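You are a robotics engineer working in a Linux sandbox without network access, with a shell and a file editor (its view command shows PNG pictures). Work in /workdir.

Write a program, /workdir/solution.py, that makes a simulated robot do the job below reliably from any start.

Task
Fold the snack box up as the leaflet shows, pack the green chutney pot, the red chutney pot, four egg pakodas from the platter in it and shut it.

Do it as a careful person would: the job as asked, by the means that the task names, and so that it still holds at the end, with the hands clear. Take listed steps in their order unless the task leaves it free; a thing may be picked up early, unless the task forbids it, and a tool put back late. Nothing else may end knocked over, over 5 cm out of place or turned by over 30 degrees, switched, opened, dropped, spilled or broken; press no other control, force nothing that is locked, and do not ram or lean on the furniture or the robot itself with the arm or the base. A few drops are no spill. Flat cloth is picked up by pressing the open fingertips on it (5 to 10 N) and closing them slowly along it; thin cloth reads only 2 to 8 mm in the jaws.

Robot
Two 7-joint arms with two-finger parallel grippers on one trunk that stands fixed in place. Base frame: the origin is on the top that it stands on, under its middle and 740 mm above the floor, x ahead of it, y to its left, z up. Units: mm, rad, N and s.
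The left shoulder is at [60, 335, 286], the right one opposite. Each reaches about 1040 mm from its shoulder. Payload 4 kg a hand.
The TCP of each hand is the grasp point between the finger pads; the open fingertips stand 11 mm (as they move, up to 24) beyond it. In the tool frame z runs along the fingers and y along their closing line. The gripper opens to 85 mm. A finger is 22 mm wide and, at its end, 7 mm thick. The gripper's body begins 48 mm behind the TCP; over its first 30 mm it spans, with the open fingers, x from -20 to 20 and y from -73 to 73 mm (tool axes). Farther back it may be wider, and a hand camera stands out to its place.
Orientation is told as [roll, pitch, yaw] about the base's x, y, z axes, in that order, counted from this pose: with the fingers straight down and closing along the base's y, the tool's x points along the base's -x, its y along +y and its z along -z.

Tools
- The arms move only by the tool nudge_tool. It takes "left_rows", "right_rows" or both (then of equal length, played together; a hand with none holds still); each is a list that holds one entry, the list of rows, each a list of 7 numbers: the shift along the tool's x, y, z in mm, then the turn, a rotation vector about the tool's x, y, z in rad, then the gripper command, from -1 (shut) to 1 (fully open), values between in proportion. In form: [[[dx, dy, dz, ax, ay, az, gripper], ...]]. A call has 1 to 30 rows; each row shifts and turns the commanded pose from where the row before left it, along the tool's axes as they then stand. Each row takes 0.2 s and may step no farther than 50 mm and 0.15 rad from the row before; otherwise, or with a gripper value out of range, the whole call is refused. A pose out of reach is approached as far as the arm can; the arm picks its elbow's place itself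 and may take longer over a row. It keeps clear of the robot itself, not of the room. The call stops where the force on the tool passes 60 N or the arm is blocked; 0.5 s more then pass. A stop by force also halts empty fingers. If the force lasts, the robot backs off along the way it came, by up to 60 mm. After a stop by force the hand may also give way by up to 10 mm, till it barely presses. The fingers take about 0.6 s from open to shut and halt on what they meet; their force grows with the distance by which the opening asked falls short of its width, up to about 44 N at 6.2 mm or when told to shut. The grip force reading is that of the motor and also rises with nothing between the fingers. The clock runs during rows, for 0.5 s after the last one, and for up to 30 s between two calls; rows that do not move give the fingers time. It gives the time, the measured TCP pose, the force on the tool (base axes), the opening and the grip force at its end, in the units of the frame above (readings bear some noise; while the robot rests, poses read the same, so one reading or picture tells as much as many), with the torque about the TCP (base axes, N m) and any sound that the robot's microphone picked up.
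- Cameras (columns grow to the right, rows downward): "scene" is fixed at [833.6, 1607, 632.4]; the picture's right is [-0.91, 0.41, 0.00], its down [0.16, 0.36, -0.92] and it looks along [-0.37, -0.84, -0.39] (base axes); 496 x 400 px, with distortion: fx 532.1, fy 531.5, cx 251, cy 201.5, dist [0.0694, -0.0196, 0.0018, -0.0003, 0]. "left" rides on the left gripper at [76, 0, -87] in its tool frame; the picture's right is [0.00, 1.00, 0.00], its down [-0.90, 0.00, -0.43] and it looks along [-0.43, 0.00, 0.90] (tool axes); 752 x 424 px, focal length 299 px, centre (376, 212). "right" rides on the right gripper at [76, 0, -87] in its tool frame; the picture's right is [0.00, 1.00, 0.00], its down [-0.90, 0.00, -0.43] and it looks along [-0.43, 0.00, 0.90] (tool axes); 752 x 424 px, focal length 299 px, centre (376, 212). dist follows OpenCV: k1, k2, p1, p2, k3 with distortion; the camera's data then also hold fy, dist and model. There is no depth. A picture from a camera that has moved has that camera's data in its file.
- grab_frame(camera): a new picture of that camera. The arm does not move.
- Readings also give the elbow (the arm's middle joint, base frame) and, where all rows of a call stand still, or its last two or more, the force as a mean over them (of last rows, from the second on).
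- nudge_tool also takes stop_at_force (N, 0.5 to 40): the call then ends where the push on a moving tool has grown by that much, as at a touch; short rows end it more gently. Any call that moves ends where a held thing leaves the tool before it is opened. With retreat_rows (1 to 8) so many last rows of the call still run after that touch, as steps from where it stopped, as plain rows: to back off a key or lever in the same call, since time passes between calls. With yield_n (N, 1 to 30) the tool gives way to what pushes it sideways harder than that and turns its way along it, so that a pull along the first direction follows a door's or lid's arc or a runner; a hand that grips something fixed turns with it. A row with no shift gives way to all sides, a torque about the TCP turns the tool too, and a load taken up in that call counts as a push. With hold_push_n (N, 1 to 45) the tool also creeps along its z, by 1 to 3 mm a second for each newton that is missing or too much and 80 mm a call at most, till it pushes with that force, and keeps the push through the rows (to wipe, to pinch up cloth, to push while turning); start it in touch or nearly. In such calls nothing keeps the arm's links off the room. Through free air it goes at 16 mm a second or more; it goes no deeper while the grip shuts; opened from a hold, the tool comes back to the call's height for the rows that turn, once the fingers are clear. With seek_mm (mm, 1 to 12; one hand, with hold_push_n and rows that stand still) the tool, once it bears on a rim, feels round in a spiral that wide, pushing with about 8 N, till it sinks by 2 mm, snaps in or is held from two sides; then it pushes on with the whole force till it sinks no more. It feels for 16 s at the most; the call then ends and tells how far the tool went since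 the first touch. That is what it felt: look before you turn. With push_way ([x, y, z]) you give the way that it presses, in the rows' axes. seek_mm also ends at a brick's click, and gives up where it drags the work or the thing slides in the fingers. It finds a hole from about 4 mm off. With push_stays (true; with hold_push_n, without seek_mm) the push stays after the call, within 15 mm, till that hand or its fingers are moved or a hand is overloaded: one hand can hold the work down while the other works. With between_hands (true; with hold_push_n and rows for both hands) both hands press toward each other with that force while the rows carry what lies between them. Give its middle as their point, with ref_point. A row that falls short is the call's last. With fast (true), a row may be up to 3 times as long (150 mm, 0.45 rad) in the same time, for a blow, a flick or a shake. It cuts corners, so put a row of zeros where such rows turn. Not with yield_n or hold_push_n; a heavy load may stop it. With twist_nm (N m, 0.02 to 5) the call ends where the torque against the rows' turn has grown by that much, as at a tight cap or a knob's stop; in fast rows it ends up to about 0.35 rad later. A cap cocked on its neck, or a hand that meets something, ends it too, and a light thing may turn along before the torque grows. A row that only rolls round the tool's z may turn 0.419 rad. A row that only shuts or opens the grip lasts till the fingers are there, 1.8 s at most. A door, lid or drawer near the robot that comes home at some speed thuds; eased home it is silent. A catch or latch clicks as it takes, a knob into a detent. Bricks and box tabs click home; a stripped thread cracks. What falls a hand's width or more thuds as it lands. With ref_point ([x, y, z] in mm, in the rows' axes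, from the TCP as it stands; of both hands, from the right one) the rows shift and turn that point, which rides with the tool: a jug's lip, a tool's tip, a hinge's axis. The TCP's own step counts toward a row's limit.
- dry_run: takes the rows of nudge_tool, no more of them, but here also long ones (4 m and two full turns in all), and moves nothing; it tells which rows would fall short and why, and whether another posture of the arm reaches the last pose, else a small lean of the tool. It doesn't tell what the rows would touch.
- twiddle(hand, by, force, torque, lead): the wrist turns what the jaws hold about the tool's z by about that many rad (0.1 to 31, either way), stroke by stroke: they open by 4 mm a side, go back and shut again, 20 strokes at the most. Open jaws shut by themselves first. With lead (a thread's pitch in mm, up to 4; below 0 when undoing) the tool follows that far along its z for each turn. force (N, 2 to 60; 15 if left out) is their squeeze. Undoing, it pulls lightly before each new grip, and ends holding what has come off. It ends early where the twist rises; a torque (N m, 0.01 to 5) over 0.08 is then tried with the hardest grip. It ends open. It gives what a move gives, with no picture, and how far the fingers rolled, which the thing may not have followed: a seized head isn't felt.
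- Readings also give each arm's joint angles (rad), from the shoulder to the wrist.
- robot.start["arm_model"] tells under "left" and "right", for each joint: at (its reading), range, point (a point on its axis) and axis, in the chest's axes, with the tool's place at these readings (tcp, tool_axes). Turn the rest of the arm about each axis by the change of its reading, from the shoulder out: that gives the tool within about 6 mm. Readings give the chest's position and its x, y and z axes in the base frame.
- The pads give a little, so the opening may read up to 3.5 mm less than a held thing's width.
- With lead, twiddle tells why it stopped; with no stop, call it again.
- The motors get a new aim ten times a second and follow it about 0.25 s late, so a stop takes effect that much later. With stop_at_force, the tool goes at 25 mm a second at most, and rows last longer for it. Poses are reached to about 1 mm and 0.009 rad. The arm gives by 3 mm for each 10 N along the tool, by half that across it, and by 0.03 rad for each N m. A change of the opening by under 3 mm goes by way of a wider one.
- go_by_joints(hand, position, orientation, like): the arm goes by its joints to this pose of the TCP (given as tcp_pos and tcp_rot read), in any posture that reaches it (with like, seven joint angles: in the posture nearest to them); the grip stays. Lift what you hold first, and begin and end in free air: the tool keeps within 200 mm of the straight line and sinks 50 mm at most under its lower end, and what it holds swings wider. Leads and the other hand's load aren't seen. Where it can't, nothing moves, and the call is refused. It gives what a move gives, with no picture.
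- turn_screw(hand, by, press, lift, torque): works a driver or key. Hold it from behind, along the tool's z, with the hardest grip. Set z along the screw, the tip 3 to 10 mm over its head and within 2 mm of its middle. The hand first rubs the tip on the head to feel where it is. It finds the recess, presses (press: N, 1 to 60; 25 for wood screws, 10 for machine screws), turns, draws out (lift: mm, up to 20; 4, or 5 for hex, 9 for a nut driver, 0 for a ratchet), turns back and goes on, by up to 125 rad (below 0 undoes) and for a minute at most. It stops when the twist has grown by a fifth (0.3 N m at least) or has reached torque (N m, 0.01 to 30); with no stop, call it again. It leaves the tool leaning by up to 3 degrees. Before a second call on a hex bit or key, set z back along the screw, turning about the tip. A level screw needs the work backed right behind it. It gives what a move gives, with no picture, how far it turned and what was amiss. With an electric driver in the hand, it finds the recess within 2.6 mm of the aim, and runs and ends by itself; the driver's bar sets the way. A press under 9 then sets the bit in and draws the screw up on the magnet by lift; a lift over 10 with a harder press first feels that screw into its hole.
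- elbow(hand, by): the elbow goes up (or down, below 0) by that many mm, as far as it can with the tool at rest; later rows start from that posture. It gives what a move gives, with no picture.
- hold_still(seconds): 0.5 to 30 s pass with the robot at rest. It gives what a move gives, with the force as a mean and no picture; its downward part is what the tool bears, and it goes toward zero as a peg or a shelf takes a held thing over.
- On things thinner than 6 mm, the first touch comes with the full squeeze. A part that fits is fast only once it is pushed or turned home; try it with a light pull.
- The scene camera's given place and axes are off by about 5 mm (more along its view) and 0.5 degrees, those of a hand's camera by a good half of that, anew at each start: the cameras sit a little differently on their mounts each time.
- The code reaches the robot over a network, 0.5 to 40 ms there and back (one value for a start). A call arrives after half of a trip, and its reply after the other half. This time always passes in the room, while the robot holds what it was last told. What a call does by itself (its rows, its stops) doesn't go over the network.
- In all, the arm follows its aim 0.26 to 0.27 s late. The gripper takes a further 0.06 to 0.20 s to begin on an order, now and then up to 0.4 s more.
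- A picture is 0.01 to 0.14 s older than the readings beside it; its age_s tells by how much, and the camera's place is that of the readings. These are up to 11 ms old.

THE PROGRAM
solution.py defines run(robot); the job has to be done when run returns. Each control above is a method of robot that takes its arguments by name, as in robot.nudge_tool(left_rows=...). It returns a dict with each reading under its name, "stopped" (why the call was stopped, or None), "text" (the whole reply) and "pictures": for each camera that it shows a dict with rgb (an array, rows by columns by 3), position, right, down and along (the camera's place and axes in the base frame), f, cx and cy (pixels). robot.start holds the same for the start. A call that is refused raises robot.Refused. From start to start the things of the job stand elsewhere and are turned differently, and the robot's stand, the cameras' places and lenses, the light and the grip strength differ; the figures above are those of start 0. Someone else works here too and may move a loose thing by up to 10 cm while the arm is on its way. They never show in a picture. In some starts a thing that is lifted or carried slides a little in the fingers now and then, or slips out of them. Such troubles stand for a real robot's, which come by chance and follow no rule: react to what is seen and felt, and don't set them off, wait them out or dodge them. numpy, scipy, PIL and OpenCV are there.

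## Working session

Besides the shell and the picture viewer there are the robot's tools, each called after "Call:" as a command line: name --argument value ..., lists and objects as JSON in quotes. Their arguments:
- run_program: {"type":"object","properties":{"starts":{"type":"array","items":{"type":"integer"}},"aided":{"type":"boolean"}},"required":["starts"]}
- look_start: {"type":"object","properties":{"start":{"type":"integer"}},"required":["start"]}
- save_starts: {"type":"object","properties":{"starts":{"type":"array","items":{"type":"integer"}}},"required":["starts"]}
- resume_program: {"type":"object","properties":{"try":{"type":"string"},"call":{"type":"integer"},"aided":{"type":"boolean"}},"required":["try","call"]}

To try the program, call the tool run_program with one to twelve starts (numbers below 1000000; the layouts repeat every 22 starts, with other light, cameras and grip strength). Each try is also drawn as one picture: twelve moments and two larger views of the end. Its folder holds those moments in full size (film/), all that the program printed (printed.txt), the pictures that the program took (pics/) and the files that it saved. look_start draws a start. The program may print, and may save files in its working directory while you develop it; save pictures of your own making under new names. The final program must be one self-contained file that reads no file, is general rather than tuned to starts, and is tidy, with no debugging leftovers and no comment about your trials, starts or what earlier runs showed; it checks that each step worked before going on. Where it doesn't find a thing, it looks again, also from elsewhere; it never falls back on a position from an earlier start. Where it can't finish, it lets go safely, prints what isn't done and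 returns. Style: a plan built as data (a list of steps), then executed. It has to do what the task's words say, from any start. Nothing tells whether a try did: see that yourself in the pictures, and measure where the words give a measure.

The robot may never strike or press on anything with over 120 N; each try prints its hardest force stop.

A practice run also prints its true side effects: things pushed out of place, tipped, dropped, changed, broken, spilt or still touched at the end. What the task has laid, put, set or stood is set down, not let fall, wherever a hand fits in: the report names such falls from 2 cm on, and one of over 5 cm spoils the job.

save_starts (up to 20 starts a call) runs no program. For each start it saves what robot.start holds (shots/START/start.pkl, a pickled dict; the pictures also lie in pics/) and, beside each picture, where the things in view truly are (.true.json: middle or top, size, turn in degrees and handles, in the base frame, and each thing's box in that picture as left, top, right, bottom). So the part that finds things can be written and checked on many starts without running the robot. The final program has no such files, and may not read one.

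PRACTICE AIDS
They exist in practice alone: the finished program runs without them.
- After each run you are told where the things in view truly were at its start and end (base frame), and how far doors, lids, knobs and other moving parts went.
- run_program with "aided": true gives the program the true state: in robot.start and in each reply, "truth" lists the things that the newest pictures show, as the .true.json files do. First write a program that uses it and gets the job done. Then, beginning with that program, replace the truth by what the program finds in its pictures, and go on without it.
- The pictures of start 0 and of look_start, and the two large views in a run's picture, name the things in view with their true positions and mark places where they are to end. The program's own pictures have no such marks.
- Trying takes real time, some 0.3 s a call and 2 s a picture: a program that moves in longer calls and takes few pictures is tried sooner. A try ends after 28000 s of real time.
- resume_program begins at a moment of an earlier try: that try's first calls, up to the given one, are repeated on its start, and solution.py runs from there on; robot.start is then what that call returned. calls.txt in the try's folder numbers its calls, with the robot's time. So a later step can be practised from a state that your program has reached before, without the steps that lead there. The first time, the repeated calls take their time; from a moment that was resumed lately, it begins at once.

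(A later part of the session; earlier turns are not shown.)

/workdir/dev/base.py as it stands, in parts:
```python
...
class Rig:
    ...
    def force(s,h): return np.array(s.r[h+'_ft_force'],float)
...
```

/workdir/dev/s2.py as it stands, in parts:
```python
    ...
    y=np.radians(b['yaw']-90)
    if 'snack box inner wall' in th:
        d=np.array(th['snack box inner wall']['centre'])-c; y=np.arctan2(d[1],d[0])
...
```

View /workdir/dev/sheet.png

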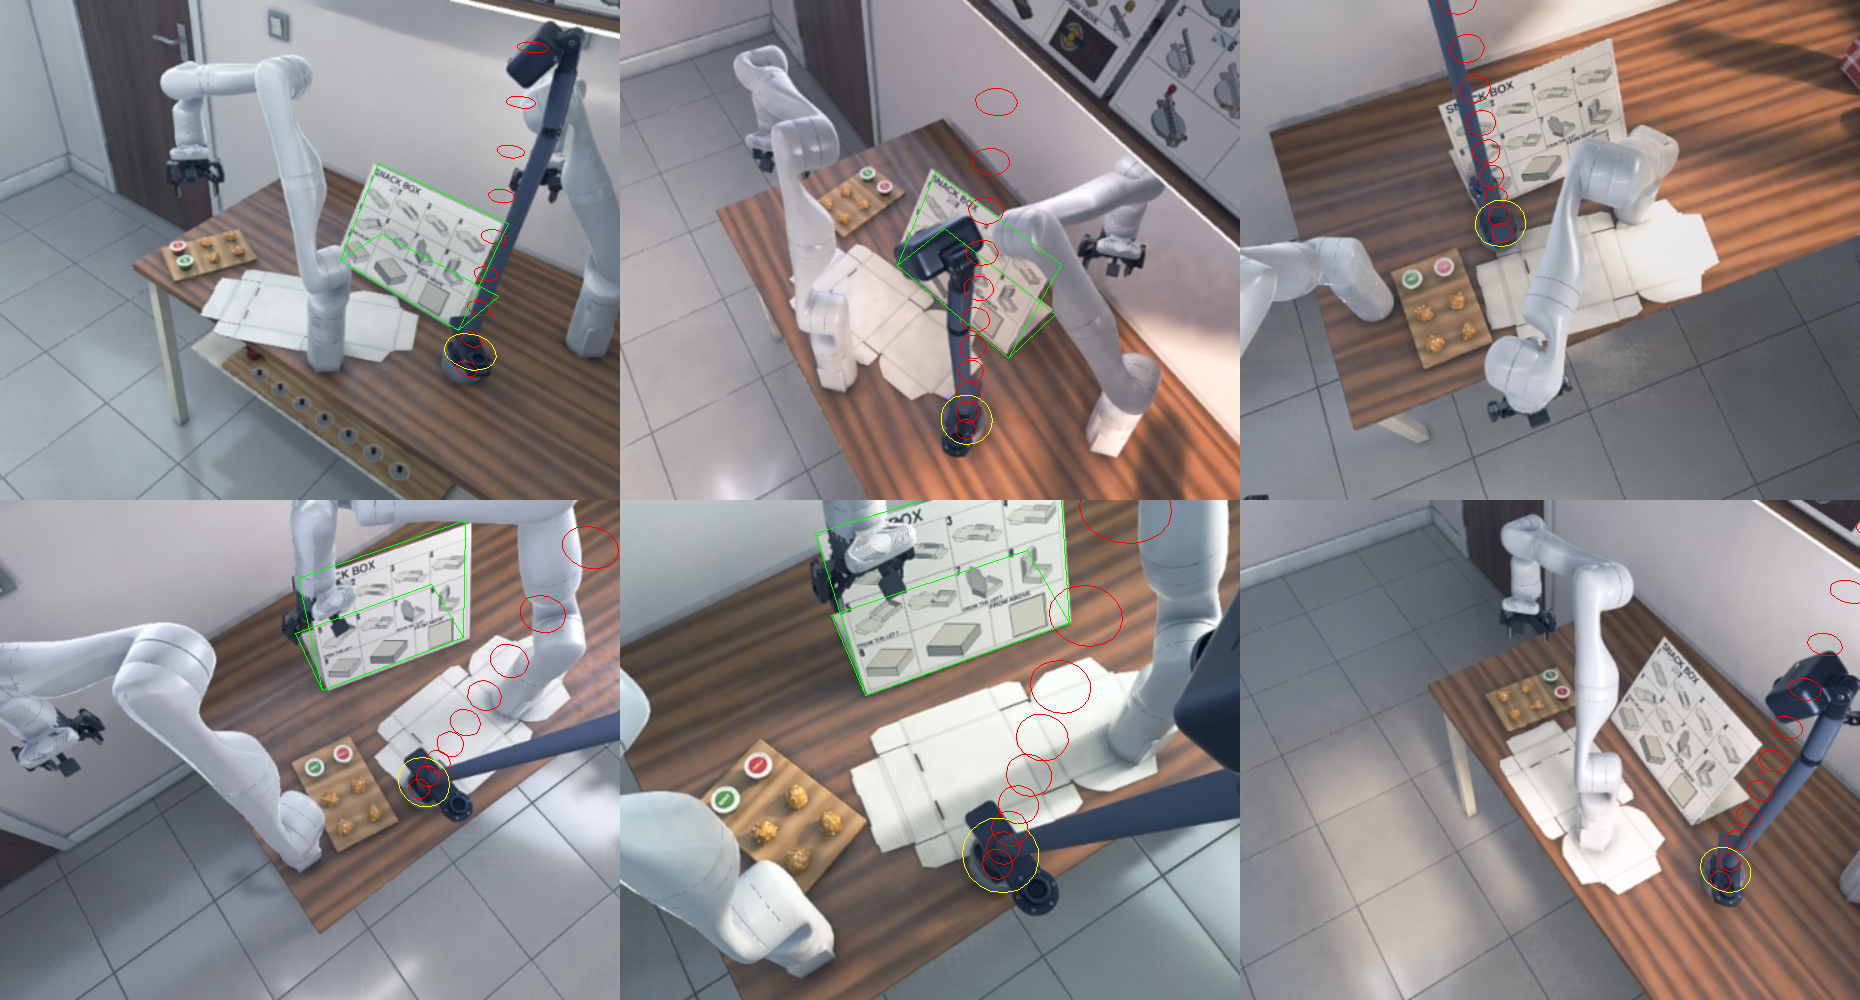

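```bash
mkdir -p /workdir/dev/parts; cd /workdir/dev/parts; cat > a_model.py <<'E'
"""Folds the snack box, packs two chutney pots and four pakodas in it and shuts it.

Lengths are in mm and angles in degrees unless a name says otherwise. The box frame has its origin under the
middle of the box's floor, u toward the front wall, v toward the right wall and z up.
"""
from dataclasses import dataclass, field, replace
from itertools import product

import cv2
import numpy as np
from scipy import ndimage, optimize
from scipy.spatial import ConvexHull
from scipy.spatial.transform import Rotation

HANDS = ('left', 'right')
U, V, UP = np.eye(3)


class Trouble(Exception):
    """A step could not be done."""


def other(hand):
    return 'right' if hand == 'left' else 'left'


def sin(deg):
    return np.sin(np.radians(deg))


def cos(deg):
    return np.cos(np.radians(deg))


def unit(vector):
    return np.asarray(vector, float) / np.linalg.norm(vector, axis=-1, keepdims=True)


def level(azimuth):
    return np.array([cos(azimuth), sin(azimuth), 0.0])


def wrap(deg):
    return (deg + 180) % 360 - 180


def turn(axis, deg):
    return Rotation.from_rotvec(np.radians(deg) * unit(axis)).as_matrix()


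def tool_axes(z, x):
    """The tool's axes with the fingers along z and the camera as near to the side x as can be."""
    z = unit(z)
    x = unit(x - z * (z @ x))
    return np.column_stack([x, np.cross(z, x), z])


def pose(position, axes=np.eye(3)):
    matrix = np.eye(4)
    matrix[:3, :3], matrix[:3, 3] = axes, position
    return matrix


def flat_pose(x, y, heading):
    return pose([x, y, 0], turn(UP, heading))


def heading_of(matrix):
    return np.degrees(np.arctan2(matrix[1, 0], matrix[0, 0]))


def shifted(matrix, shift):
    return pose(shift) @ matrix


def carry(matrix, points):
    """Points [..., n, 3] given in the frames matrix [..., 4, 4], told in the outer frame."""
    return points @ np.swapaxes(matrix[..., :3, :3], -1, -2) + matrix[..., None, :3, 3]


# ---------------------------------------------------------------- the blank

CARD = 3.2


@dataclass(frozen=True)
class Panel:
    parent: str
    hinge: np.ndarray       # middle of the crease, on the flat blank
    out: np.ndarray         # the way from the crease across the panel
    width: float
    outline: np.ndarray     # corners at half the card's thickness


def make_panels():
    def panel(parent, hinge, out, outline):
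        outline = np.array([[u, v, CARD / 2] for u, v in outline])
        hinge = np.array([*hinge, CARD / 2])
        return Panel(parent, hinge, out, ((outline - hinge) @ out).max(), outline)

    def strip(parent, start, end, half_start, half_end):
        corners = [(start, -half_start), (end, -half_end), (end, half_end), (start, half_start)]
        return panel(parent, (start, 0), np.sign(end - start) * U, corners)

    panels = {'floor': strip('', -91.4, 91.4, 86.5, 86.5),
              'front wall': strip('floor', 91.4, 144.5, 86.5, 86.5),
              'wall top': strip('front wall', 144.5, 151.3, 82.5, 82.5),
              'inner wall': strip('wall top', 151.3, 201, 82, 80.5),
              'back wall': strip('floor', -91.4, -145, 86.5, 86.5),
              'lid': strip('back wall', -145, -317, 81.5, 81.5),
              'lid flap': strip('lid', -317, -362, 75, 66)}
    wall = [(-88, 86.5), (88, 86.5), (88, 139.5), (-88, 139.5)]
    ear = [(88, 88.5), (147, 88.5), (147, 128), (128, 137.5), (88, 137.5)]
    wing = [(-151, 81.5), (-155, 95), (-165, 108), (-180, 119), (-200, 126.5), (-293, 126.5), (-310, 81.5)]
    for side, sv in (('left', -1), ('right', 1)):
        panels[f'{side} wall'] = panel('floor', (0, 86.5 * sv), sv * V, [(u, v * sv) for u, v in wall])
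        panels[f'{side} wing'] = panel('lid', (-246, 81.5 * sv), sv * V, [(u, v * sv) for u, v in wing])
        for end, su in (('front', 1), ('back', -1)):
            corners = [(u * su, v * sv) for u, v in ear]
            panels[f'{side} {end} ear'] = panel(f'{side} wall', (88 * su, 113 * sv), su * U, corners)
    return panels


PANELS = make_panels()


def panel_frames(angles):
    """For each panel, the move that takes it from the flat blank to where the crease angles put it."""
    frames = {'floor': np.eye(4)}
    for name, panel in PANELS.items():
        if panel.parent:
            axes = turn(np.cross(panel.out, UP), angles.get(name, 0))
            frames[name] = frames[panel.parent] @ pose(panel.hinge - axes @ panel.hinge, axes)
    return frames


def family(name):
    """A panel and all that hang on it."""
    return {name}.union(*(family(child) for child, panel in PANELS.items() if panel.parent == name))


def card_gap(centres, radii, angles, skip=()):
    """The least gap between spheres [..., n] in the box frame and the panels that stand off the table."""
    gap = np.full(centres.shape[:-2], 99.0)
    for name, frame in panel_frames(angles).items():
        outline = PANELS[name].outline
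        if name not in skip and carry(frame, outline)[:, 2].max() > 8:
            local = carry(np.linalg.inv(frame), centres)
            distance = np.linalg.norm(local - np.clip(local, outline.min(0), outline.max(0)), axis=-1)
            gap = np.minimum(gap, (distance - radii).min(-1) - CARD / 2)
    return gap


def rim_points(angles, step=25):
    """Points along the edges of all panels, in the box frame."""
    points = []
    for name, frame in panel_frames(angles).items():
        corners = carry(frame, PANELS[name].outline)
        for start, end in zip(corners, np.roll(corners, -1, 0)):
            points.append(np.linspace(start, end, int(np.linalg.norm(end - start) / step) + 1, endpoint=False))
    return np.vstack(points)


# ---------------------------------------------------------------- the robot

SHOULDER = {'left': np.array([60.0, 330, 286]), 'right': np.array([60.0, -330, 286])}
JOINT_SIGNS = {'left': np.array([-1, 1, 1, 1, 1, 1, 1]), 'right': np.array([1, 1, -1, 1, -1, 1, -1])}
UPPER_ARM, FOREARM, WRIST = 420.8, 314.4, 309.5
FULL_OPENING = 85.0
FINGER_HALF_WIDTH, FINGER_THICKNESS = 11.0, 7.0
GIVE_ALONG, GIVE_ACROSS = 0.3, 0.62     # mm that the fingertip gives for each newton
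HALF_TURN = np.diag([-1.0, -1, 1])
ARM_RADII = np.array([58.0, 58, 62, 52, 52])
HAND_RADII = np.array([11.0, 13, 18, 22, 20] * 2 + [42, 42, 30, 22, 48, 46, 58])
STAND = np.array([[x, y, z, r] for x, y, z, r in
                  [(0, 0, 25, 52), (42, 0, 60, 36), (-60, 0, 60, 42), (-130, 0, 860, 85)]
                  + [(-0.22 * z, 0, z, 38) for z in range(120, 800, 60)]
                  + [(60, y, z, 50) for y in (-330, 330) for z in (20, 70, 120, 170)]
                  + [(60, y, z, 66) for y in (-330, 330) for z in (230, 286)]], float)


def fingertip(opening):
    """How far the fingertips stand beyond the TCP."""
    return np.sqrt(57.06 ** 2 - (opening / 2 - 6.5) ** 2) - 33.36


def hand_spheres(opening):
    """Centres, in the tool frame, of the spheres of HAND_RADII: fingers, body, camera and wrist."""
    half, tip = opening / 2, fingertip(opening)
    finger = [(half + 3, tip - 11), (half + 6, tip - 32), (half + 17, tip - 52), (40 + half / 4, -66),
              (half / 2 + 8, -38)]
    return np.array([(0, side * y, z) for side in (-1, 1) for y, z in finger]
                    + [(0, 0, -85), (0, 0, -125), (78, 0, -97), (48, 0, -122), (0, 0, -178), (0, 0, -240),
                       (0, 0, -WRIST)], float)


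def yaw_pitch(yaw, pitch):
    cy, sy, cp, sp = np.cos(yaw), np.sin(yaw), np.cos(pitch), np.sin(pitch)
    rows = [cy * cp, -sy, cy * sp, sy * cp, cy, sy * sp, -sp, 0 * sp, cp]
    return np.stack(rows, -1).reshape(*np.shape(yaw), 3, 3)


def joints_for(hand, tool):
    """Joint angles (rad; without the upper arm's roll) that reach the tool poses with the elbow up,
    and the room in mm that is left to the arm's limits."""
    wrist = tool[..., :3, 3] - WRIST * tool[..., :3, 2] - SHOULDER[hand]
    span, out = np.linalg.norm(wrist, axis=-1), np.linalg.norm(wrist[..., :2], axis=-1)
    swing = np.arctan2(wrist[..., 1], wrist[..., 0])
    elbow = np.arccos(np.clip((span ** 2 - UPPER_ARM ** 2 - FOREARM ** 2) / (2 * UPPER_ARM * FOREARM), -1, 1))
    lift = np.arctan2(out, wrist[..., 2]) - np.arctan2(FOREARM * np.sin(elbow), UPPER_ARM + FOREARM * np.cos(elbow))
    rest = np.swapaxes(yaw_pitch(swing, lift + elbow), -1, -2) @ tool[..., :3, :3] @ HALF_TURN
    twist = np.arctan2(rest[..., 1, 2], rest[..., 0, 2])
    bend = np.arccos(np.clip(rest[..., 2, 2], -1, 1))
    roll = np.arctan2(rest[..., 2, 1], -rest[..., 2, 0])
    spare = np.min([2.9 - abs(swing), lift + 0.7, 1.9 - abs(twist), bend - 0.15, 2.0 - bend, 2.95 - abs(roll)], 0)
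    room = np.min([span - 250, 726 - span, out - 200, 150 * spare], 0)
    return np.stack([swing, lift, elbow, twist, bend, roll], -1), room


def tool_for(hand, joints):
    swing, lift, elbow, twist, bend, roll = np.moveaxis(joints, -1, 0)
    forearm = yaw_pitch(swing, lift + elbow)
    axes = forearm @ yaw_pitch(twist, bend) @ yaw_pitch(roll, 0 * roll) @ HALF_TURN
    tool = np.zeros((*np.shape(swing), 4, 4))
    tool[..., :3, :3], tool[..., 3, 3] = axes, 1
    tool[..., :3, 3] = (SHOULDER[hand] + UPPER_ARM * yaw_pitch(swing, lift)[..., 2] + FOREARM * forearm[..., 2]
                        + WRIST * axes[..., 2])
    return tool


def arm_spheres(hand, tool, joints):
    """Centres of the spheres of ARM_RADII, along the upper arm and the forearm."""
    elbow = SHOULDER[hand] + UPPER_ARM * yaw_pitch(joints[..., 0], joints[..., 1])[..., 2]
    wrist = tool[..., :3, 3] - WRIST * tool[..., :3, 2]
    return np.stack([SHOULDER[hand] + part * (elbow - SHOULDER[hand]) for part in (0.36, 0.68, 1)]
                    + [elbow + part * (wrist - elbow) for part in (0.35, 0.68)], -2)


def sphere_gap(first, first_radii, second, second_radii):
    """The least gap between two sets of spheres [..., n, 3] and [..., m, 3]."""
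    squares = ((first ** 2).sum(-1)[..., :, None] + (second ** 2).sum(-1)[..., None, :]
               - 2 * first @ np.swapaxes(second, -1, -2))
    return (np.sqrt(np.maximum(squares, 0)) - np.reshape(first_radii, (-1, 1)) - second_radii).min((-1, -2))


# ---------------------------------------------------------------- the things around the box

PLATTER = np.array([82.5, 125.0, 12.0])     # half width, half length, height
FOOD_HEIGHT = 27.0
LEAFLET = np.array([210.0, 96.5, 265.0])    # half length, half depth, height; its face leans back by 30 degrees


@dataclass
class Room:
    leaflet: np.ndarray
    platter: np.ndarray
    table: np.ndarray = None    # half planes that bound a part of the table known to be there

    def loose_gap(self, centres, radii):
        """The least gap between spheres and the leaflet or the platter with its food."""
        x, y, z = np.moveaxis(carry(np.linalg.inv(self.leaflet), centres), -1, 0)
        face = z * sin(30) - (y + LEAFLET[1]) * cos(30)
        section = np.max([face, y - LEAFLET[1], z - LEAFLET[2]], 0)
        ends = abs(x) - LEAFLET[0]
        leaflet = np.where((section > 0) & (ends > 0), np.hypot(section, ends), np.maximum(section, ends))
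        beyond = abs(carry(np.linalg.inv(self.platter), centres)) - PLATTER - FOOD_HEIGHT * UP
        platter = np.linalg.norm(np.maximum(beyond, 0), axis=-1) + np.minimum(beyond.max(-1), 0)
        return (np.minimum(leaflet, platter) - radii).min(-1)

    def freedom(self, hand, tool, spheres):
        """The room, in mm, that an arm has at these tool poses, and the centres of all its spheres."""
        joints, room = joints_for(hand, tool)
        grip, arm = carry(tool, spheres), arm_spheres(hand, tool, joints)
        whole, radii = np.concatenate([grip, arm], -2), np.r_[HAND_RADII, ARM_RADII]
        mast = STAND[STAND[:, 1] == 0]
        room = np.min([room, self.loose_gap(whole, radii) - 8,
                       sphere_gap(grip, HAND_RADII, STAND[:, :3], STAND[:, 3]) - 10,
                       sphere_gap(arm, ARM_RADII, mast[:, :3], mast[:, 3]) - 10], 0)
        return room, whole

    def on_table(self, points):
        """How far the outermost of the points lies inside the known table."""
        return -(points[..., :2] @ self.table[:, :2].T + self.table[:, 2]).max((-1, -2))
E
cat > b_strokes.py <<'E'


# ---------------------------------------------------------------- strokes: hand paths in the box frame

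STRUT_FORCE = 20.0      # push along a flat flap that lets friction lift its edge
HOLD_OPENING = 50.0
HOVER = 72.0            # fingertip height that clears the standing walls


def leaning(lean, azimuth, camera):
    """Tool axes with the wrist leant toward an azimuth and the camera toward the way given."""
    return tool_axes(-cos(lean) * UP - sin(lean) * level(azimuth), camera)


def tip_reach(axes, way, opening=0.0):
    """How far the corners of the fingertips stand out from their middle along a way."""
    return FINGER_HALF_WIDTH * abs(axes[:, 0] @ way) + (opening / 2 + FINGER_THICKNESS) * abs(axes[:, 1] @ way)


def tip_pose(tip, axes, opening=0.0):
    """The tool pose that puts the middle of the fingertips at a point."""
    return pose(tip - fingertip(opening) * axes[:, 2], axes)


def give(axes, force):
    """How far beyond the fingertip's place the aim has to lie for it to push with a force."""
    along = axes[:, 2] * (axes[:, 2] @ force)
    return GIVE_ALONG * along + GIVE_ACROSS * (force - along)


def corner_path(panel, along, axes, corners):
    """Poses that lead the shut fingers' inner lower corner through (distance from the crease, height) pairs."""
    origin = panel.hinge * [1, 1, 0] + along * np.cross(panel.out, UP)
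    offset = tip_reach(axes, panel.out) * panel.out + tip_reach(axes, UP) * UP
    return np.array([tip_pose(origin + d * panel.out + z * UP + offset, axes) for d, z in corners])


def lifting_corners(width, until, force=STRUT_FORCE, step=4.0):
    """The fingers come down beside a flat flap, bear on its edge and take it up by friction."""
    corners = [(width + 7, 30), (width + 7, 10), (width + 7, -1), (width + 2, -2), (width - 0.3 * force, -3.5)]
    for angle in np.arange(0, until + 0.1, step):
        corners.append(((width - GIVE_ACROSS * force) * cos(angle),
                        (width - GIVE_ALONG * force) * sin(angle) - 0.18 * force * cos(angle)))
    return corners


def face_corner(radius, angle):
    """A point on the outer face of a flap that stands at an angle."""
    return radius * cos(angle) + CARD / 2 * sin(angle), CARD / 2 + radius * sin(angle) - CARD / 2 * cos(angle)


def folding_corners(width, until):
    """Lifts a flat flap, slides down its outer face, bends it over to an angle and lets it spring back."""
    radius = width - 12
    corners = lifting_corners(width, 48)
    corners += [(width * cos(angle) - 4, height * radius) for angle, height in ((58, 0.82), (68, 0.86), (79, 0.93))]
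    corners += [face_corner(radius, angle) for angle in np.linspace(90, until, 9)]
    corners += [corners[-1]] * 3
    corners += [face_corner(radius, angle) for angle in np.linspace(until, 75, 6)[1:]]
    return corners + [(radius * cos(75) + 8, HOVER)]


@dataclass
class Choices:
    """Ways to do one hand's part of a stroke."""
    paths: np.ndarray       # [way, moment, 4, 4]
    openings: np.ndarray    # [moment]
    costs: np.ndarray
    along: np.ndarray = None
    keys: np.ndarray = field(init=False)
    spheres: np.ndarray = field(init=False)

    def __post_init__(self):
        moments = np.unique(np.linspace(0, len(self.openings) - 1, 7).round().astype(int))
        self.keys = self.paths[:, moments]
        self.spheres = np.array([hand_spheres(opening) for opening in self.openings[moments]])

    def clear_of(self, states, skip=()):
        """The ways that keep the hand off the standing panels."""
        centres = carry(self.keys, self.spheres)
        gap = np.min([card_gap(centres, HAND_RADII, angles, skip).min(-1) for angles in states], 0)
        keep = (gap > 3) & ((centres[..., 10:, 2] - HAND_RADII[10:]).min((-1, -2)) > 12)
        return Choices(self.paths[keep], self.openings, self.costs[keep],
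                       None if self.along is None else self.along[keep])


def flap_choices(name, corners, places):
    """The shut fingers work on a flap with their narrow side; the hand may lean along the crease only."""
    panel = PANELS[name]
    crease = np.cross(panel.out, UP)
    paths, costs, spots = [], [], []
    for along, lean, side in product(places, (0, -12, 12, -24, 24, -34, 34), (1, -1)):
        axes = tool_axes(-cos(lean) * UP - sin(lean) * crease, side * panel.out)
        paths.append(corner_path(panel, along, axes, corners))
        costs.append(0.15 * abs(lean) + 0.03 * abs(along))
        spots.append(panel.hinge @ crease + along)
    return Choices(np.array(paths), np.zeros(len(corners)), np.array(costs), np.array(spots))


def ear_choices(name, start, until):
    """The shut fingers sweep an ear round its upright crease."""
    su, sv = np.sign(PANELS[name].hinge[:2])
    crease = np.array([88 * su, 86.5 * sv, 44])
    sweep = [start - 38, *np.linspace(start - 25, until, 12), until, until, until - 30, until - 60]
    paths, costs = [], []
    leans = [(0, 0), *product((14, 26), range(0, 360, 45))]
    for (lean, azimuth), camera in product(leans, range(0, 360, 60)):
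        axes = leaning(lean, azimuth, level(camera))
        tips = []
        for angle in sweep:
            ear, face = su * cos(angle) * U - sv * sin(angle) * V, su * sin(angle) * U + sv * cos(angle) * V
            tips.append(crease + 45 * ear + (CARD / 2 + tip_reach(axes, face)) * face + 12 * axes[:, 2])
        tips = [tips[0] + (HOVER - 32) * UP, *tips, tips[-1] + (HOVER - 32) * UP]
        paths.append([tip_pose(tip, axes) for tip in tips])
        costs.append(0.25 * lean)
    return Choices(np.array(paths), np.zeros(len(sweep) + 2), np.array(costs))


def roll_choices(wall_angle):
    """The outer finger takes the front wall upright while the inner one rolls the inner wall down and in."""
    #         wall angle, outer finger's gap to the wall top, its depth below it, opening, tilt outward
    moments = [(wall_angle, 14, -55, 56, 20), (wall_angle, 14, -30, 56, 20), (wall_angle, 12, -15, 56, 20),
               (wall_angle, 10, 0, 54, 20), (wall_angle, 6, 10, 50, 20)]
    moments += [(angle, 0, 12, 46, 20) for angle in np.linspace(wall_angle, 92, 6)]
    moments += [(92, 0, depth, opening, tilt) for depth, opening, tilt in
                ((13, 46, 14), (15, 46, 8), (18, 46, 3), (22, 42, 0), (27, 38, 0), (32, 34, 0), (36, 28, 0),
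                 (39, 22, 0), (41, 16, 0), (42, 10, 0), (42, 4, 0), (42, 4, 0), (42, 4, 0))]
    paths, costs = [], []
    for lean, side in product((0, -12, 12, -24, 24), (1, -1)):
        path = []
        for angle, gap, depth, opening, tilt in moments:
            axes = turn(V, tilt) @ tool_axes(-cos(lean) * UP - sin(lean) * V, side * V)
            inward, down = turn(V, tilt) @ -U, turn(V, tilt) @ -UP
            distance, height = face_corner(54.7, angle)
            outer = np.array([91.4 + distance, 0, height]) - gap * inward + depth * down
            middle = outer + max(opening, 10) / 2 * inward + FINGER_HALF_WIDTH * abs(sin(lean)) * UP
            path.append(tip_pose(middle, axes, max(opening, 10)))
        paths.append(path)
        costs.append(0.3 * abs(lean))
    return Choices(np.array(paths), np.array([moment[3] for moment in moments], float), np.array(costs))


def pinch_choices(spots, across, depth=26.0):
    """The fingers pinch an upright wall from above at one of some spots on its top edge."""
    along = np.cross(across, UP)
    paths, costs = [], []
    for spot, lean, side in product(spots, (0, -12, 12, -24, 24, -34, 34), (1, -1)):
        axes = tool_axes(-cos(lean) * UP - sin(lean) * along, side * along)
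        paths.append([tip_pose(spot + rise * UP + depth * axes[:, 2], axes) for rise in (depth + 18, 0)])
        costs.append(0.15 * abs(lean))
    return Choices(np.array(paths), np.array([36.0, 36.0]), np.array(costs))


def holding_choices(name):
    """Both fingertips press a panel on the table."""
    outline = PANELS[name].outline
    middle, half = outline.mean(0), np.ptp(outline, axis=0) / 2
    stances = [leaning(0, 0, level(camera)) for camera in range(0, 360, 45)]
    stances += [leaning(lean, azimuth, side * level(azimuth))
                for lean, azimuth, side in product((15, 28), range(0, 360, 30), (1, -1))]
    paths, costs = [], []
    for du, dv, axes in product((-54, -27, 0, 27, 54), (-50, -25, 0, 25, 50), stances):
        if all(abs(d) + tip_reach(axes, way, HOLD_OPENING) < half @ way - 9 for d, way in ((du, U), (dv, V))):
            tip = middle + [du, dv, CARD / 2 + tip_reach(axes, UP)]
            paths.append([tip_pose(tip, axes, HOLD_OPENING)])
            costs.append(0.15 * np.degrees(np.arccos(min(1, -axes[2, 2]))))
    return Choices(np.array(paths), np.array([HOLD_OPENING]), np.array(costs))


# ---------------------------------------------------------------- who does a stroke, and how

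ENOUGH_ROOM = 22.0
BODY_RADII = np.r_[HAND_RADII, ARM_RADII]


@dataclass
class Pick:
    score: float
    room: float
    hand: str
    work: int
    hold: int = None


class Stroke:
    """One hand's work on the box, with the other hand holding a panel down if one is named."""

    def __init__(self, work, states, moved=(), held=None, force=0.0, line=None):
        self.work, self.force, self.hold = work.clear_of(states, moved), force, None
        if held:
            self.hold = holding_choices(held).clear_of(states)
            worker = carry(self.work.keys, self.work.spheres)[:, :, 3:]
            holder = carry(self.hold.keys, self.hold.spheres)[:, 0, 3:]
            radii = HAND_RADII[3:]
            self.apart = np.array([sphere_gap(way.reshape(-1, 3), np.tile(radii, len(way)), holder, radii)
                                   for way in worker]) - 8
            self.costs = self.work.costs[:, None] + self.hold.costs
            if line is not None:
                tips = carry(self.hold.keys[:, 0], fingertip(HOLD_OPENING) * UP[None])[:, 0]
                offset = abs(self.work.along[:, None] - tips @ line)
                self.apart = np.where(offset < 32, self.apart, -99)
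                self.costs = self.costs + 0.15 * offset

    def best(self, room, place, extra=None, beat=-np.inf):
        """The best choice of hands and stances with the box at a place, if its score beats the one given.
        extra(hand, tools) adds a cost for getting to the first poses."""
        found = None
        for hand in HANDS:
            tools = place @ self.work.keys
            free, body = room.freedom(hand, tools, self.work.spheres)
            free = np.minimum(free.min(-1), ENOUGH_ROOM)
            costs = extra(hand, tools[:, 0]) if extra else 0 * free
            if (free - self.work.costs - costs).max(initial=-np.inf) <= beat:
                continue
            if self.hold is None:
                scores = free - self.work.costs - costs
                work = int(scores.argmax())
                found, beat = Pick(scores[work], free[work], hand, work), scores[work]
                continue
            tools = place @ self.hold.keys
            hold_free, hold_body = room.freedom(other(hand), tools, self.hold.spheres)
            costs = self.costs + costs[:, None] + (extra(other(hand), tools[:, 0]) if extra else 0)
            free = np.minimum(np.minimum(free[:, None], hold_free[:, 0]), self.apart)
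            scores = free - costs + 3 * np.minimum(free, 0)
            order = np.argsort(-scores, axis=None)[:400]
            for work, hold in zip(*np.unravel_index(order, scores.shape)):
                if scores[work, hold] <= beat:
                    break
                gap = min(free[work, hold], sphere_gap(body[work], BODY_RADII, hold_body[hold], BODY_RADII).min() - 8)
                score = gap - costs[work, hold] + 3 * min(gap, 0)
                if score > beat:
                    found, beat = Pick(score, gap, hand, work, hold), score
        return found
E
cd ..; cat > lib.py <<'E'
import glob,pickle,json,time,sys,os
_src=''.join(open(f).read() for f in sorted(glob.glob('/workdir/dev/parts/*.py')))
open('/tmp/built_%d.py'%os.getuid(),'w').write(_src)
exec(compile(_src,'/tmp/built_%d.py'%os.getuid(),'exec'))
np.set_printoptions(precision=1,suppress=True,linewidth=200)
def truths(n):
    T={}
    for f in glob.glob(f'/workdir/shots/{n}/pics/*.true.json'):
        for x in json.load(open(f))['things']: T[x['name']]=x
    return T
def tpose(x,dy=0): return flat_pose(*x['centre'][:2],x['yaw']+dy)
E
python3 - <<'E'
import json,glob
for n in range(22):
    have=set()
    for f in glob.glob(f'/workdir/shots/*/pics/*.true.json'):
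        if int(f.split('/')[3])%22==n: have|={x['name'] for x in json.load(open(f))['things']}
    print(n,[k for k in('snack box leaflet','platter') if k not in have],end='; ')
E
```

```text
0 []; 1 ['snack box leaflet']; 2 []; 3 []; 4 []; 5 ['snack box leaflet']; 6 ['snack box leaflet']; 7 ['snack box leaflet']; 8 []; 9 []; 10 []; 11 ['snack box leaflet']; 12 []; 13 ['snack box leaflet']; 14 ['snack box leaflet']; 15 []; 16 []; 17 []; 18 []; 19 []; 20 ['snack box leaflet']; 21 ['snack box leaflet']; 
```

Call:
save_starts --starts '[27,28,29,33,35,36,42,43,45,49,50,51,55,57,58,64,65,66,67,31]'

```text
shots/27: start.pkl, pics/000_scene.true.json, pics/000_right.true.json, pics/000_left.true.json
shots/28: start.pkl, pics/000_scene.true.json, pics/000_right.true.json, pics/000_left.true.json
shots/29: start.pkl, pics/000_scene.true.json, pics/000_right.true.json, pics/000_left.true.json
shots/33: start.pkl, pics/000_scene.true.json, pics/000_right.true.json, pics/000_left.true.json
shots/35: start.pkl, pics/000_scene.true.json, pics/000_right.true.json, pics/000_left.true.json
shots/36: start.pkl, pics/000_scene.true.json, pics/000_right.true.json, pics/000_left.true.json
shots/42: start.pkl, pics/000_scene.true.json, pics/000_right.true.json, pics/000_left.true.json
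shots/43: start.pkl, pics/000_scene.true.json, pics/000_right.true.json, pics/000_left.true.json
shots/45: start.pkl, pics/000_scene.true.json, pics/000_right.true.json, pics/000_left.true.json
shots/49: start.pkl, pics/000_scene.true.json, pics/000_right.true.json, pics/000_left.true.json
shots/50: start.pkl, pics/000_scene.true.json, pics/000_right.true.json, pics/000_left.true.json
shots/51: start.pkl, pics/000_scene.true.json, pics/000_right.true.json, pics/000_left.true.json
shots/55: start.pkl, pics/000_scene.true.json, pics/000_right.true.json, pics/000_left.true.json
shots/57: start.pkl, pics/000_scene.true.json, pics/000_right.true.json, pics/000_left.true.json
shots/58: start.pkl, pics/000_scene.true.json, pics/000_right.true.json, pics/000_left.true.json
shots/64: start.pkl, pics/000_scene.true.json, pics/000_right.true.json, pics/000_left.true.json
shots/65: start.pkl, pics/000_scene.true.json, pics/000_right.true.json, pics/000_left.true.json
shots/66: start.pkl, pics/000_scene.true.json, pics/000_right.true.json, pics/000_left.true.json
shots/67: start.pkl, pics/000_scene.true.json, pics/000_right.true.json, pics/000_left.true.json
shots/31: start.pkl, pics/000_scene.true.json, pics/000_right.true.json, pics/000_left.true.json
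```

```bash
cd /workdir; python3 - <<'E'
import json,glob,pickle,numpy as np,sys,cv2
sys.path.insert(0,'dev')
from base import project
for n in range(22):
    have={}
    for f in glob.glob(f'/workdir/shots/*/pics/*.true.json'):
        if int(f.split('/')[3])%22==n:
            for x in json.load(open(f))['things']:
                if x['name'] in('snack box leaflet','platter','snack box'): have.setdefault(x['name'],set()).add((*x['centre'][:2],x['yaw']))
    print(n,have)
for n in (5,27,49,0,22,44,66):
    p=pickle.load(open(f'shots/{n}/start.pkl','rb'))['pictures']['scene']; print(n,np.round(p['position']),round(p['f']))
E
```

```text
0 {'snack box': {(215.0, 420.0, 130.0)}, 'snack box leaflet': {(343.0, 121.0, -140.0)}, 'platter': {(600.0, 659.0, 56.0)}}
1 {'snack box': {(163.0, 113.0, -6.0)}, 'platter': {(128.0, -188.0, 91.0)}}
2 {'snack box': {(239.0, 388.0, 148.0)}, 'snack box leaflet': {(450.0, 170.0, -122.0)}, 'platter': {(555.0, 615.0, -151.0)}}
3 {'snack box': {(247.0, 432.0, 161.0)}, 'platter': {(496.0, 640.0, 19.0)}, 'snack box leaflet': {(353.0, 54.0, -139.0)}}
4 {'snack box': {(162.0, -58.0, 170.0)}, 'snack box leaflet': {(448.0, -194.0, -100.0)}, 'platter': {(266.0, 269.0, -70.0)}}
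5 {'snack box': {(207.0, 420.0, 121.0)}, 'platter': {(636.0, 559.0, 59.0)}, 'snack box leaflet': {(401.0, 117.0, -136.0)}}
6 {'snack box': {(225.0, 421.0, 122.0)}, 'platter': {(523.0, 595.0, 15.0)}, 'snack box leaflet': {(436.0, 105.0, -151.0)}}
7 {'snack box': {(262.0, 332.0, 128.0)}, 'platter': {(628.0, 501.0, -59.0)}, 'snack box leaflet': {(377.0, 100.0, -138.0)}}
8 {'snack box': {(266.0, 394.0, 112.0)}, 'platter': {(578.0, 588.0, -129.0)}, 'snack box leaflet': {(442.0, 99.0, -145.0)}}
9 {'snack box': {(77.0, -162.0, -175.0)}, 'snack box leaflet': {(404.0, -194.0, -103.0)}, 'platter': {(111.0, 164.0, -99.0)}}
10 {'snack box': {(219.0, 415.0, 147.0)}, 'platter': {(565.0, 568.0, 111.0)}, 'snack box leaflet': {(374.0, 97.0, -139.0)}}
11 {'snack box': {(233.0, 423.0, 145.0)}, 'platter': {(557.0, 655.0, 31.0)}, 'snack box leaflet': {(468.0, 139.0, -151.0)}}
12 {'snack box': {(277.0, 338.0, 139.0)}, 'snack box leaflet': {(403.0, 57.0, -143.0)}, 'platter': {(517.0, 624.0, 149.0)}}
13 {'snack box': {(234.0, 454.0, 109.0)}, 'platter': {(561.0, 653.0, 65.0)}}
14 {'snack box': {(255.0, 401.0, 140.0)}, 'platter': {(584.0, 612.0, 48.0)}, 'snack box leaflet': {(391.0, 127.0, -131.0)}}
15 {'snack box': {(278.0, 340.0, 153.0)}, 'snack box leaflet': {(401.0, 65.0, -121.0)}, 'platter': {(617.0, 462.0, -121.0)}}
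16 {'snack box': {(262.0, 417.0, 145.0)}, 'platter': {(597.0, 514.0, -30.0)}, 'snack box leaflet': {(398.0, 86.0, -126.0)}}
17 {'snack box': {(265.0, 382.0, 141.0)}, 'platter': {(583.0, 593.0, 38.0)}, 'snack box leaflet': {(427.0, 74.0, -127.0)}}
18 {'snack box': {(221.0, 456.0, 143.0)}, 'platter': {(568.0, 566.0, -130.0)}, 'snack box leaflet': {(430.0, 186.0, -139.0)}}
19 {'snack box': {(233.0, 408.0, 132.0)}, 'platter': {(621.0, 521.0, 25.0)}, 'snack box leaflet': {(399.0, 73.0, -138.0)}}
20 {'snack box': {(219.0, 440.0, 132.0)}, 'platter': {(487.0, 594.0, -141.0)}, 'snack box leaflet': {(364.0, 145.0, -140.0)}}
21 {'snack box': {(274.0, 423.0, 104.0)}, 'platter': {(554.0, 589.0, 55.0)}, 'snack box leaflet': {(379.0, 81.0, -137.0)}}
5 [ 541. 1357.  343.] 440
27 [ 376.  981. 1003.] 444
49 [ 397. 1339.  482.] 431
0 [ 834. 1607.  632.] 532
22 [ 560. 1260.  690.] 519
44 [ 765. 1472.  939.] 532
66 [ 449. 1016. 1001.] 316
```

```bash
cd /workdir; cat >> dev/lib.py <<'E'
def layouts():
    out={}
    for f in glob.glob('/workdir/shots/*/pics/*.true.json'):
        for x in json.load(open(f))['things']: out.setdefault(int(f.split('/')[3])%22,{})[x['name']]=x
    out[1].setdefault('snack box leaflet',{'centre':[-190,200,0],'yaw':93}); out[13].setdefault('snack box leaflet',{'centre':[460,130,0],'yaw':-130})
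    return out
def known_table(box,leaflet,platter):
    c=np.array([[1,1,0],[1,-1,0],[-1,1,0],[-1,-1,0]])
    a=np.array([level(d) for d in range(0,360,45)])*45
    pts=np.vstack([carry(box,c*[150,90,0]),carry(leaflet,c*LEAFLET),carry(platter,c*PLATTER),a,a+SHOULDER['left'],a+SHOULDER['right']])
    return ConvexHull(pts[:,:2]).equations
def world(n):
    T=layouts()[n%22]; box=tpose(T['snack box'],-90); l=tpose(T['snack box leaflet']); p=tpose(T['platter'])
    return box,Room(l,p,known_table(box,l,p))
E
cat > dev/t1.py <<'E'
exec(open('/workdir/dev/lib.py').read())
t=time.time()
def fold(name,until,before,rest,held,places):
    p=PANELS[name]
    return Stroke(flap_choices(name,folding_corners(p.width,until),places),[before,{**before,name:rest},{**before,name:min(until,150)}],family(name),held,40,np.cross(p.out,UP))
S={}
S['lw']=fold('left wall',165,{},90,'floor',(-54,-27,0,27,54))
S['rw0']=fold('right wall',165,{},90,'floor',(-54,-27,0,27,54))
A={'left wall':90}
S['rw']=fold('right wall',165,A,90,'floor',(-54,-27,0,27,54))
A={'left wall':90,'right wall':90}
for e in('left front ear','right front ear','left back ear','right back ear'):
    S[e[0]+e.split()[1][0]+'e']=Stroke(ear_choices(e,-40,140),[A,{**A,e:90}],{e},'floor',15)
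A={**A,'left front ear':85,'right front ear':85}
S['in']=fold('inner wall',170,A,90,'floor',(-20,0,20))
B={**A,'inner wall':90}
S['fw']=Stroke(flap_choices('front wall',lifting_corners(58,92),(-50,-25,0,25,50)),[B,{**B,'front wall':90}],family('front wall'),'floor',40,np.cross(U,UP))
S['roll']=Stroke(roll_choices(50),[B,{**B,'front wall':90}],family('front wall'),'floor',30)
C={**A,'front wall':90,'wall top':90,'inner wall':90,'left back ear':85,'right back ear':85}
S['lwi']=fold('left wing',150,C,90,'lid',(-30,0,30))
S['rwi']=fold('right wing',150,{**C,'left wing':90},90,'lid',(-30,0,30))
S['flap']=fold('lid flap',160,{**C,'left wing':90,'right wing':90},90,'lid',(-40,0,40))
print(time.time()-t,{k:(len(s.work.costs),len(s.hold.costs)) for k,s in S.items()})
if __name__=='__main__':
  for n in range(22):
    box,room=world(n); t=time.time(); o=''
    for k,s in S.items():
        p=s.best(room,box); o+=f' {k}:{p.hand[0].upper()}{p.room:.0f}'
    print(n,o,round(time.time()-t,2))
E
python3 dev/t1.py
```

```text
3.748138904571533 {'lw': (70, 416), 'rw0': (70, 416), 'rw': (70, 261), 'lfe': (98, 446), 'rfe': (98, 446), 'lbe': (98, 446), 'rbe': (98, 446), 'in': (42, 443), 'fw': (22, 183), 'roll': (6, 183), 'lwi': (42, 333), 'rwi': (42, 235), 'flap': (26, 262)}
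0  lw:R19 rw0:L22 rw:L22 lfe:L17 rfe:L22 lbe:R18 rbe:L-45 in:L22 fw:L22 roll:L11 lwi:R-6 rwi:L9 flap:R-32 0.16
1  lw:R22 rw0:L22 rw:L22 lfe:L-41 rfe:L22 lbe:R-11 rbe:L22 in:R-16 fw:L22 roll:L17 lwi:L4 rwi:R1 flap:L22 0.17
2  lw:R20 rw0:L22 rw:L22 lfe:L20 rfe:L22 lbe:R22 rbe:R-42 in:L22 fw:L22 roll:L15 lwi:L10 rwi:R6 flap:R-2 0.16
3  lw:R21 rw0:L22 rw:L22 lfe:L22 rfe:L22 lbe:R22 rbe:R-26 in:L22 fw:L22 roll:L22 lwi:L-5 rwi:R16 flap:R18 0.16
4  lw:R13 rw0:L-0 rw:L-0 lfe:R22 rfe:L-4 lbe:R21 rbe:L20 in:L-6 fw:L22 roll:R8 lwi:R-6 rwi:R-4 flap:R-50 0.19
5  lw:R20 rw0:L22 rw:L22 lfe:L18 rfe:L22 lbe:R6 rbe:L-28 in:L22 fw:L21 roll:L13 lwi:R-16 rwi:L-25 flap:R-41 0.15
6  lw:R22 rw0:L22 rw:L22 lfe:L22 rfe:L22 lbe:R22 rbe:L-24 in:L22 fw:L22 roll:L22 lwi:R-14 rwi:L-21 flap:R-54 0.16
7  lw:R0 rw0:L22 rw:L22 lfe:L18 rfe:L22 lbe:R22 rbe:R-26 in:L21 fw:L21 roll:L11 lwi:R-4 rwi:L18 flap:R-15 0.17
8  lw:R22 rw0:L22 rw:L22 lfe:L22 rfe:L22 lbe:R22 rbe:L-7 in:L22 fw:L22 roll:L22 lwi:R-24 rwi:L-35 flap:R-51 0.16
9  lw:R19 rw0:L-6 rw:R-7 lfe:R20 rfe:L-28 lbe:L2 rbe:L-20 in:L-9 fw:R-28 roll:R-29 lwi:L-13 rwi:R-3 flap:R-34 0.17
10  lw:R22 rw0:L22 rw:L22 lfe:L22 rfe:L22 lbe:R22 rbe:R-58 in:L22 fw:L22 roll:L6 lwi:R-3 rwi:L3 flap:R3 0.15
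11  lw:R22 rw0:L22 rw:L22 lfe:L21 rfe:L22 lbe:R22 rbe:R-43 in:L22 fw:L22 roll:L12 lwi:R-1 rwi:L0 flap:R2 0.15
12  lw:R20 rw0:L22 rw:L22 lfe:L22 rfe:L22 lbe:R22 rbe:R-18 in:L12 fw:L22 roll:L21 lwi:L3 rwi:R1 flap:R-12 0.16
13  lw:R6 rw0:L22 rw:L22 lfe:R22 rfe:L22 lbe:R4 rbe:L22 in:L22 fw:L22 roll:L22 lwi:L-31 rwi:L-29 flap:R-20 0.14
14  lw:R22 rw0:L22 rw:L22 lfe:L22 rfe:L22 lbe:R20 rbe:R-33 in:L22 fw:L22 roll:L15 lwi:R1 rwi:L1 flap:R-0 0.15
15  lw:L18 rw0:L22 rw:L22 lfe:L22 rfe:L22 lbe:R16 rbe:R-9 in:L22 fw:L20 roll:L22 lwi:L-5 rwi:R22 flap:R10 0.16
16  lw:R22 rw0:L22 rw:L22 lfe:L16 rfe:L22 lbe:R22 rbe:R-20 in:L22 fw:L22 roll:L19 lwi:L-4 rwi:L-10 flap:R-2 0.15
17  lw:R22 rw0:L22 rw:L22 lfe:L22 rfe:L22 lbe:R22 rbe:R-29 in:L22 fw:L22 roll:L15 lwi:L0 rwi:R-5 flap:R4 0.16
18  lw:R22 rw0:L22 rw:L22 lfe:L22 rfe:L22 lbe:R22 rbe:L-37 in:L22 fw:L22 roll:L22 lwi:R-6 rwi:L13 flap:R-14 0.15
19  lw:R22 rw0:L22 rw:L22 lfe:L22 rfe:L22 lbe:R22 rbe:R-53 in:L21 fw:L22 roll:L13 lwi:R5 rwi:L22 flap:R-11 0.15
20  lw:R22 rw0:L22 rw:L22 lfe:L22 rfe:L22 lbe:R15 rbe:L-29 in:L-13 fw:L22 roll:L22 lwi:R-6 rwi:L7 flap:R-41 0.14
21  lw:R20 rw0:L22 rw:L22 lfe:L22 rfe:L22 lbe:R22 rbe:L22 in:L22 fw:L22 roll:L22 lwi:L-30 rwi:L-37 flap:R-30 0.15
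```

```bash
cd /workdir; cat > dev/t2.py <<'E'
__name__='x'
exec(open('/workdir/dev/t1.py').read())
rng=np.random.default_rng(0)
def places(N):
    x=rng.uniform(-300,700,N); y=rng.uniform(-400,800,N); h=rng.uniform(-180,180,N)
    P=np.tile(np.eye(4),(N,1,1)); P[:,:3,:3]=yaw_pitch(np.radians(h),0*h); P[:,0,3]=x; P[:,1,3]=y
    return P
rim=rim_points(C,30)
sup=np.array([[91,86,0],[91,-86,0],[-290,55,0],[-290,-55,0]])
img=[]
for n in range(22):
    box,room=world(n); t=time.time()
    P=places(150000); P=P[room.on_table(carry(P,sup))>0]
    pts=carry(P,rim); P=P[(room.loose_gap(pts,0)>10)]; pts=carry(P,rim)
    low=STAND[STAND[:,2]<80]; P=P[sphere_gap(pts,np.zeros(len(rim)),low[:,:3],low[:,3])>10]
    n0=len(P); res=[]
    for p in P[:150]:
        worst=99; o=''
        for k in ('lwi','rwi','flap','lbe','rbe'):
            q=S[k].best(room,p,beat=-15)
            if q is None: worst=-99; break
            worst=min(worst,q.room); o+=f' {k}:{q.hand[0].upper()}{q.room:.0f}'
        res.append((worst,p[0,3],p[1,3],wrap(heading_of(p)-heading_of(box)),o))
    res.sort(reverse=True)
    print(n,n0,'good',sum(r[0]>8 for r in res),'from',box[:2,3],round(heading_of(box)),round(time.time()-t,1))
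    near=[r for r in res if abs(r[3])<70]
    for r in res[:1]+near[:1]: print('     %.0f (%.0f,%.0f) turn %.0f %s'%r)
E
python3 dev/t2.py
```

```text
3.1758737564086914 {'lw': (70, 416), 'rw0': (70, 416), 'rw': (70, 261), 'lfe': (98, 446), 'rfe': (98, 446), 'lbe': (98, 446), 'rbe': (98, 446), 'in': (42, 443), 'fw': (22, 183), 'roll': (6, 183), 'lwi': (42, 333), 'rwi': (42, 235), 'flap': (26, 262)}
0 59 good 5 from [215. 420.] 40 2.0
     18 (219,316) turn -157  lwi:L18 rwi:R22 flap:L22 lbe:L22 rbe:L22
     -1 (508,436) turn -40  lwi:R-1 rwi:L22 flap:L15 lbe:R12 rbe:L5
1 0 good 0 from [163. 113.] -96 0.4
2 69 good 10 from [239. 388.] 58 3.1
     22 (251,294) turn -169  lwi:L22 rwi:R22 flap:L22 lbe:L22 rbe:L22
     -99 (290,352) turn -4  lwi:R7 rwi:R8
3 83 good 5 from [247. 432.] 71 3.1
     11 (184,218) turn 156  lwi:L22 rwi:R22 flap:L13 lbe:R11 rbe:L20
     -99 (485,379) turn -65  lwi:R22 rwi:L22
4 7 good 0 from [162. -58.] 80 0.8
     -3 (193,43) turn 12  lwi:R9 rwi:L22 flap:R22 lbe:L22 rbe:R-3
     -3 (193,43) turn 12  lwi:R9 rwi:L22 flap:R22 lbe:L22 rbe:R-3
5 54 good 15 from [207. 420.] 31 2.5
     22 (238,290) turn -151  lwi:L22 rwi:R22 flap:L22 lbe:L22 rbe:L22
     -99 (404,483) turn 13  lwi:R14 rwi:L22 flap:R21 lbe:R22
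6 38 good 1 from [225. 421.] 32 2.2
     10 (182,220) turn -167  lwi:L22 rwi:R22 flap:L16 lbe:R10 rbe:L20
7 8 good 0 from [262. 332.] 38 0.6
     1 (181,237) turn -175  lwi:L22 rwi:R1 flap:L16 lbe:L6 rbe:L12
8 117 good 28 from [266. 394.] 22 5.6
     21 (225,229) turn -159  lwi:L22 rwi:R22 flap:L22 lbe:L22 rbe:L21
     20 (438,374) turn 5  lwi:R22 rwi:L22 flap:R22 lbe:R20 rbe:L22
9 0 good 0 from [  77. -162.] 95 0.4
10 21 good 0 from [219. 415.] 57 1.3
     -1 (222,284) turn -165  lwi:L22 rwi:R22 flap:L22 lbe:L-1 rbe:L21
11 120 good 29 from [233. 423.] 55 5.2
     22 (242,284) turn -171  lwi:L22 rwi:R22 flap:L22 lbe:L22 rbe:L22
     8 (440,393) turn -65  lwi:R8 rwi:L22 flap:L19 lbe:R22 rbe:L22
12 105 good 13 from [277. 338.] 49 4.3
     20 (435,371) turn -23  lwi:R22 rwi:L22 flap:R22 lbe:R22 rbe:L20
     20 (435,371) turn -23  lwi:R22 rwi:L22 flap:R22 lbe:R22 rbe:L20
13 267 good 19 from [234. 454.] 19 6.4
     21 (230,233) turn -144  lwi:L22 rwi:R22 flap:L21 lbe:L22 rbe:L22
     13 (413,464) turn 30  lwi:R13 rwi:L22 flap:R21 lbe:R22 rbe:R14
14 32 good 8 from [255. 401.] 50 1.8
     15 (206,264) turn -176  lwi:L22 rwi:R18 flap:L22 lbe:L15 rbe:L16
15 60 good 1 from [278. 340.] 63 2.5
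     9 (204,258) turn 172  lwi:L22 rwi:R22 flap:L22 lbe:L9 rbe:L22
     2 (307,337) turn -9  lwi:L4 rwi:R19 flap:R2 lbe:R8 rbe:R12
16 62 good 2 from [262. 417.] 55 2.4
     14 (240,267) turn -167  lwi:L22 rwi:R17 flap:L22 lbe:L14 rbe:L22
     -99 (306,359) turn -1 
17 253 good 37 from [265. 382.] 51 6.9
     22 (276,242) turn -159  lwi:L22 rwi:R22 flap:L22 lbe:L22 rbe:L22
     16 (380,477) turn 5  lwi:L19 rwi:L22 flap:R19 lbe:R22 rbe:R16
18 3 good 1 from [221. 456.] 53 0.8
     10 (210,316) turn -161  lwi:L16 rwi:R22 flap:L22 lbe:L10 rbe:L22
19 142 good 53 from [233. 408.] 42 6.1
     22 (263,287) turn -151  lwi:L22 rwi:R22 flap:L22 lbe:L22 rbe:L22
     12 (441,426) turn -4  lwi:R12 rwi:L22 flap:R22 lbe:R17 rbe:R14
20 0 good 0 from [219. 440.] 42 0.6
21 52 good 2 from [274. 423.] 14 2.2
     10 (188,239) turn -151  lwi:L22 rwi:R10 flap:L22 lbe:L14 rbe:L20
     -99 (528,376) turn -40 
```

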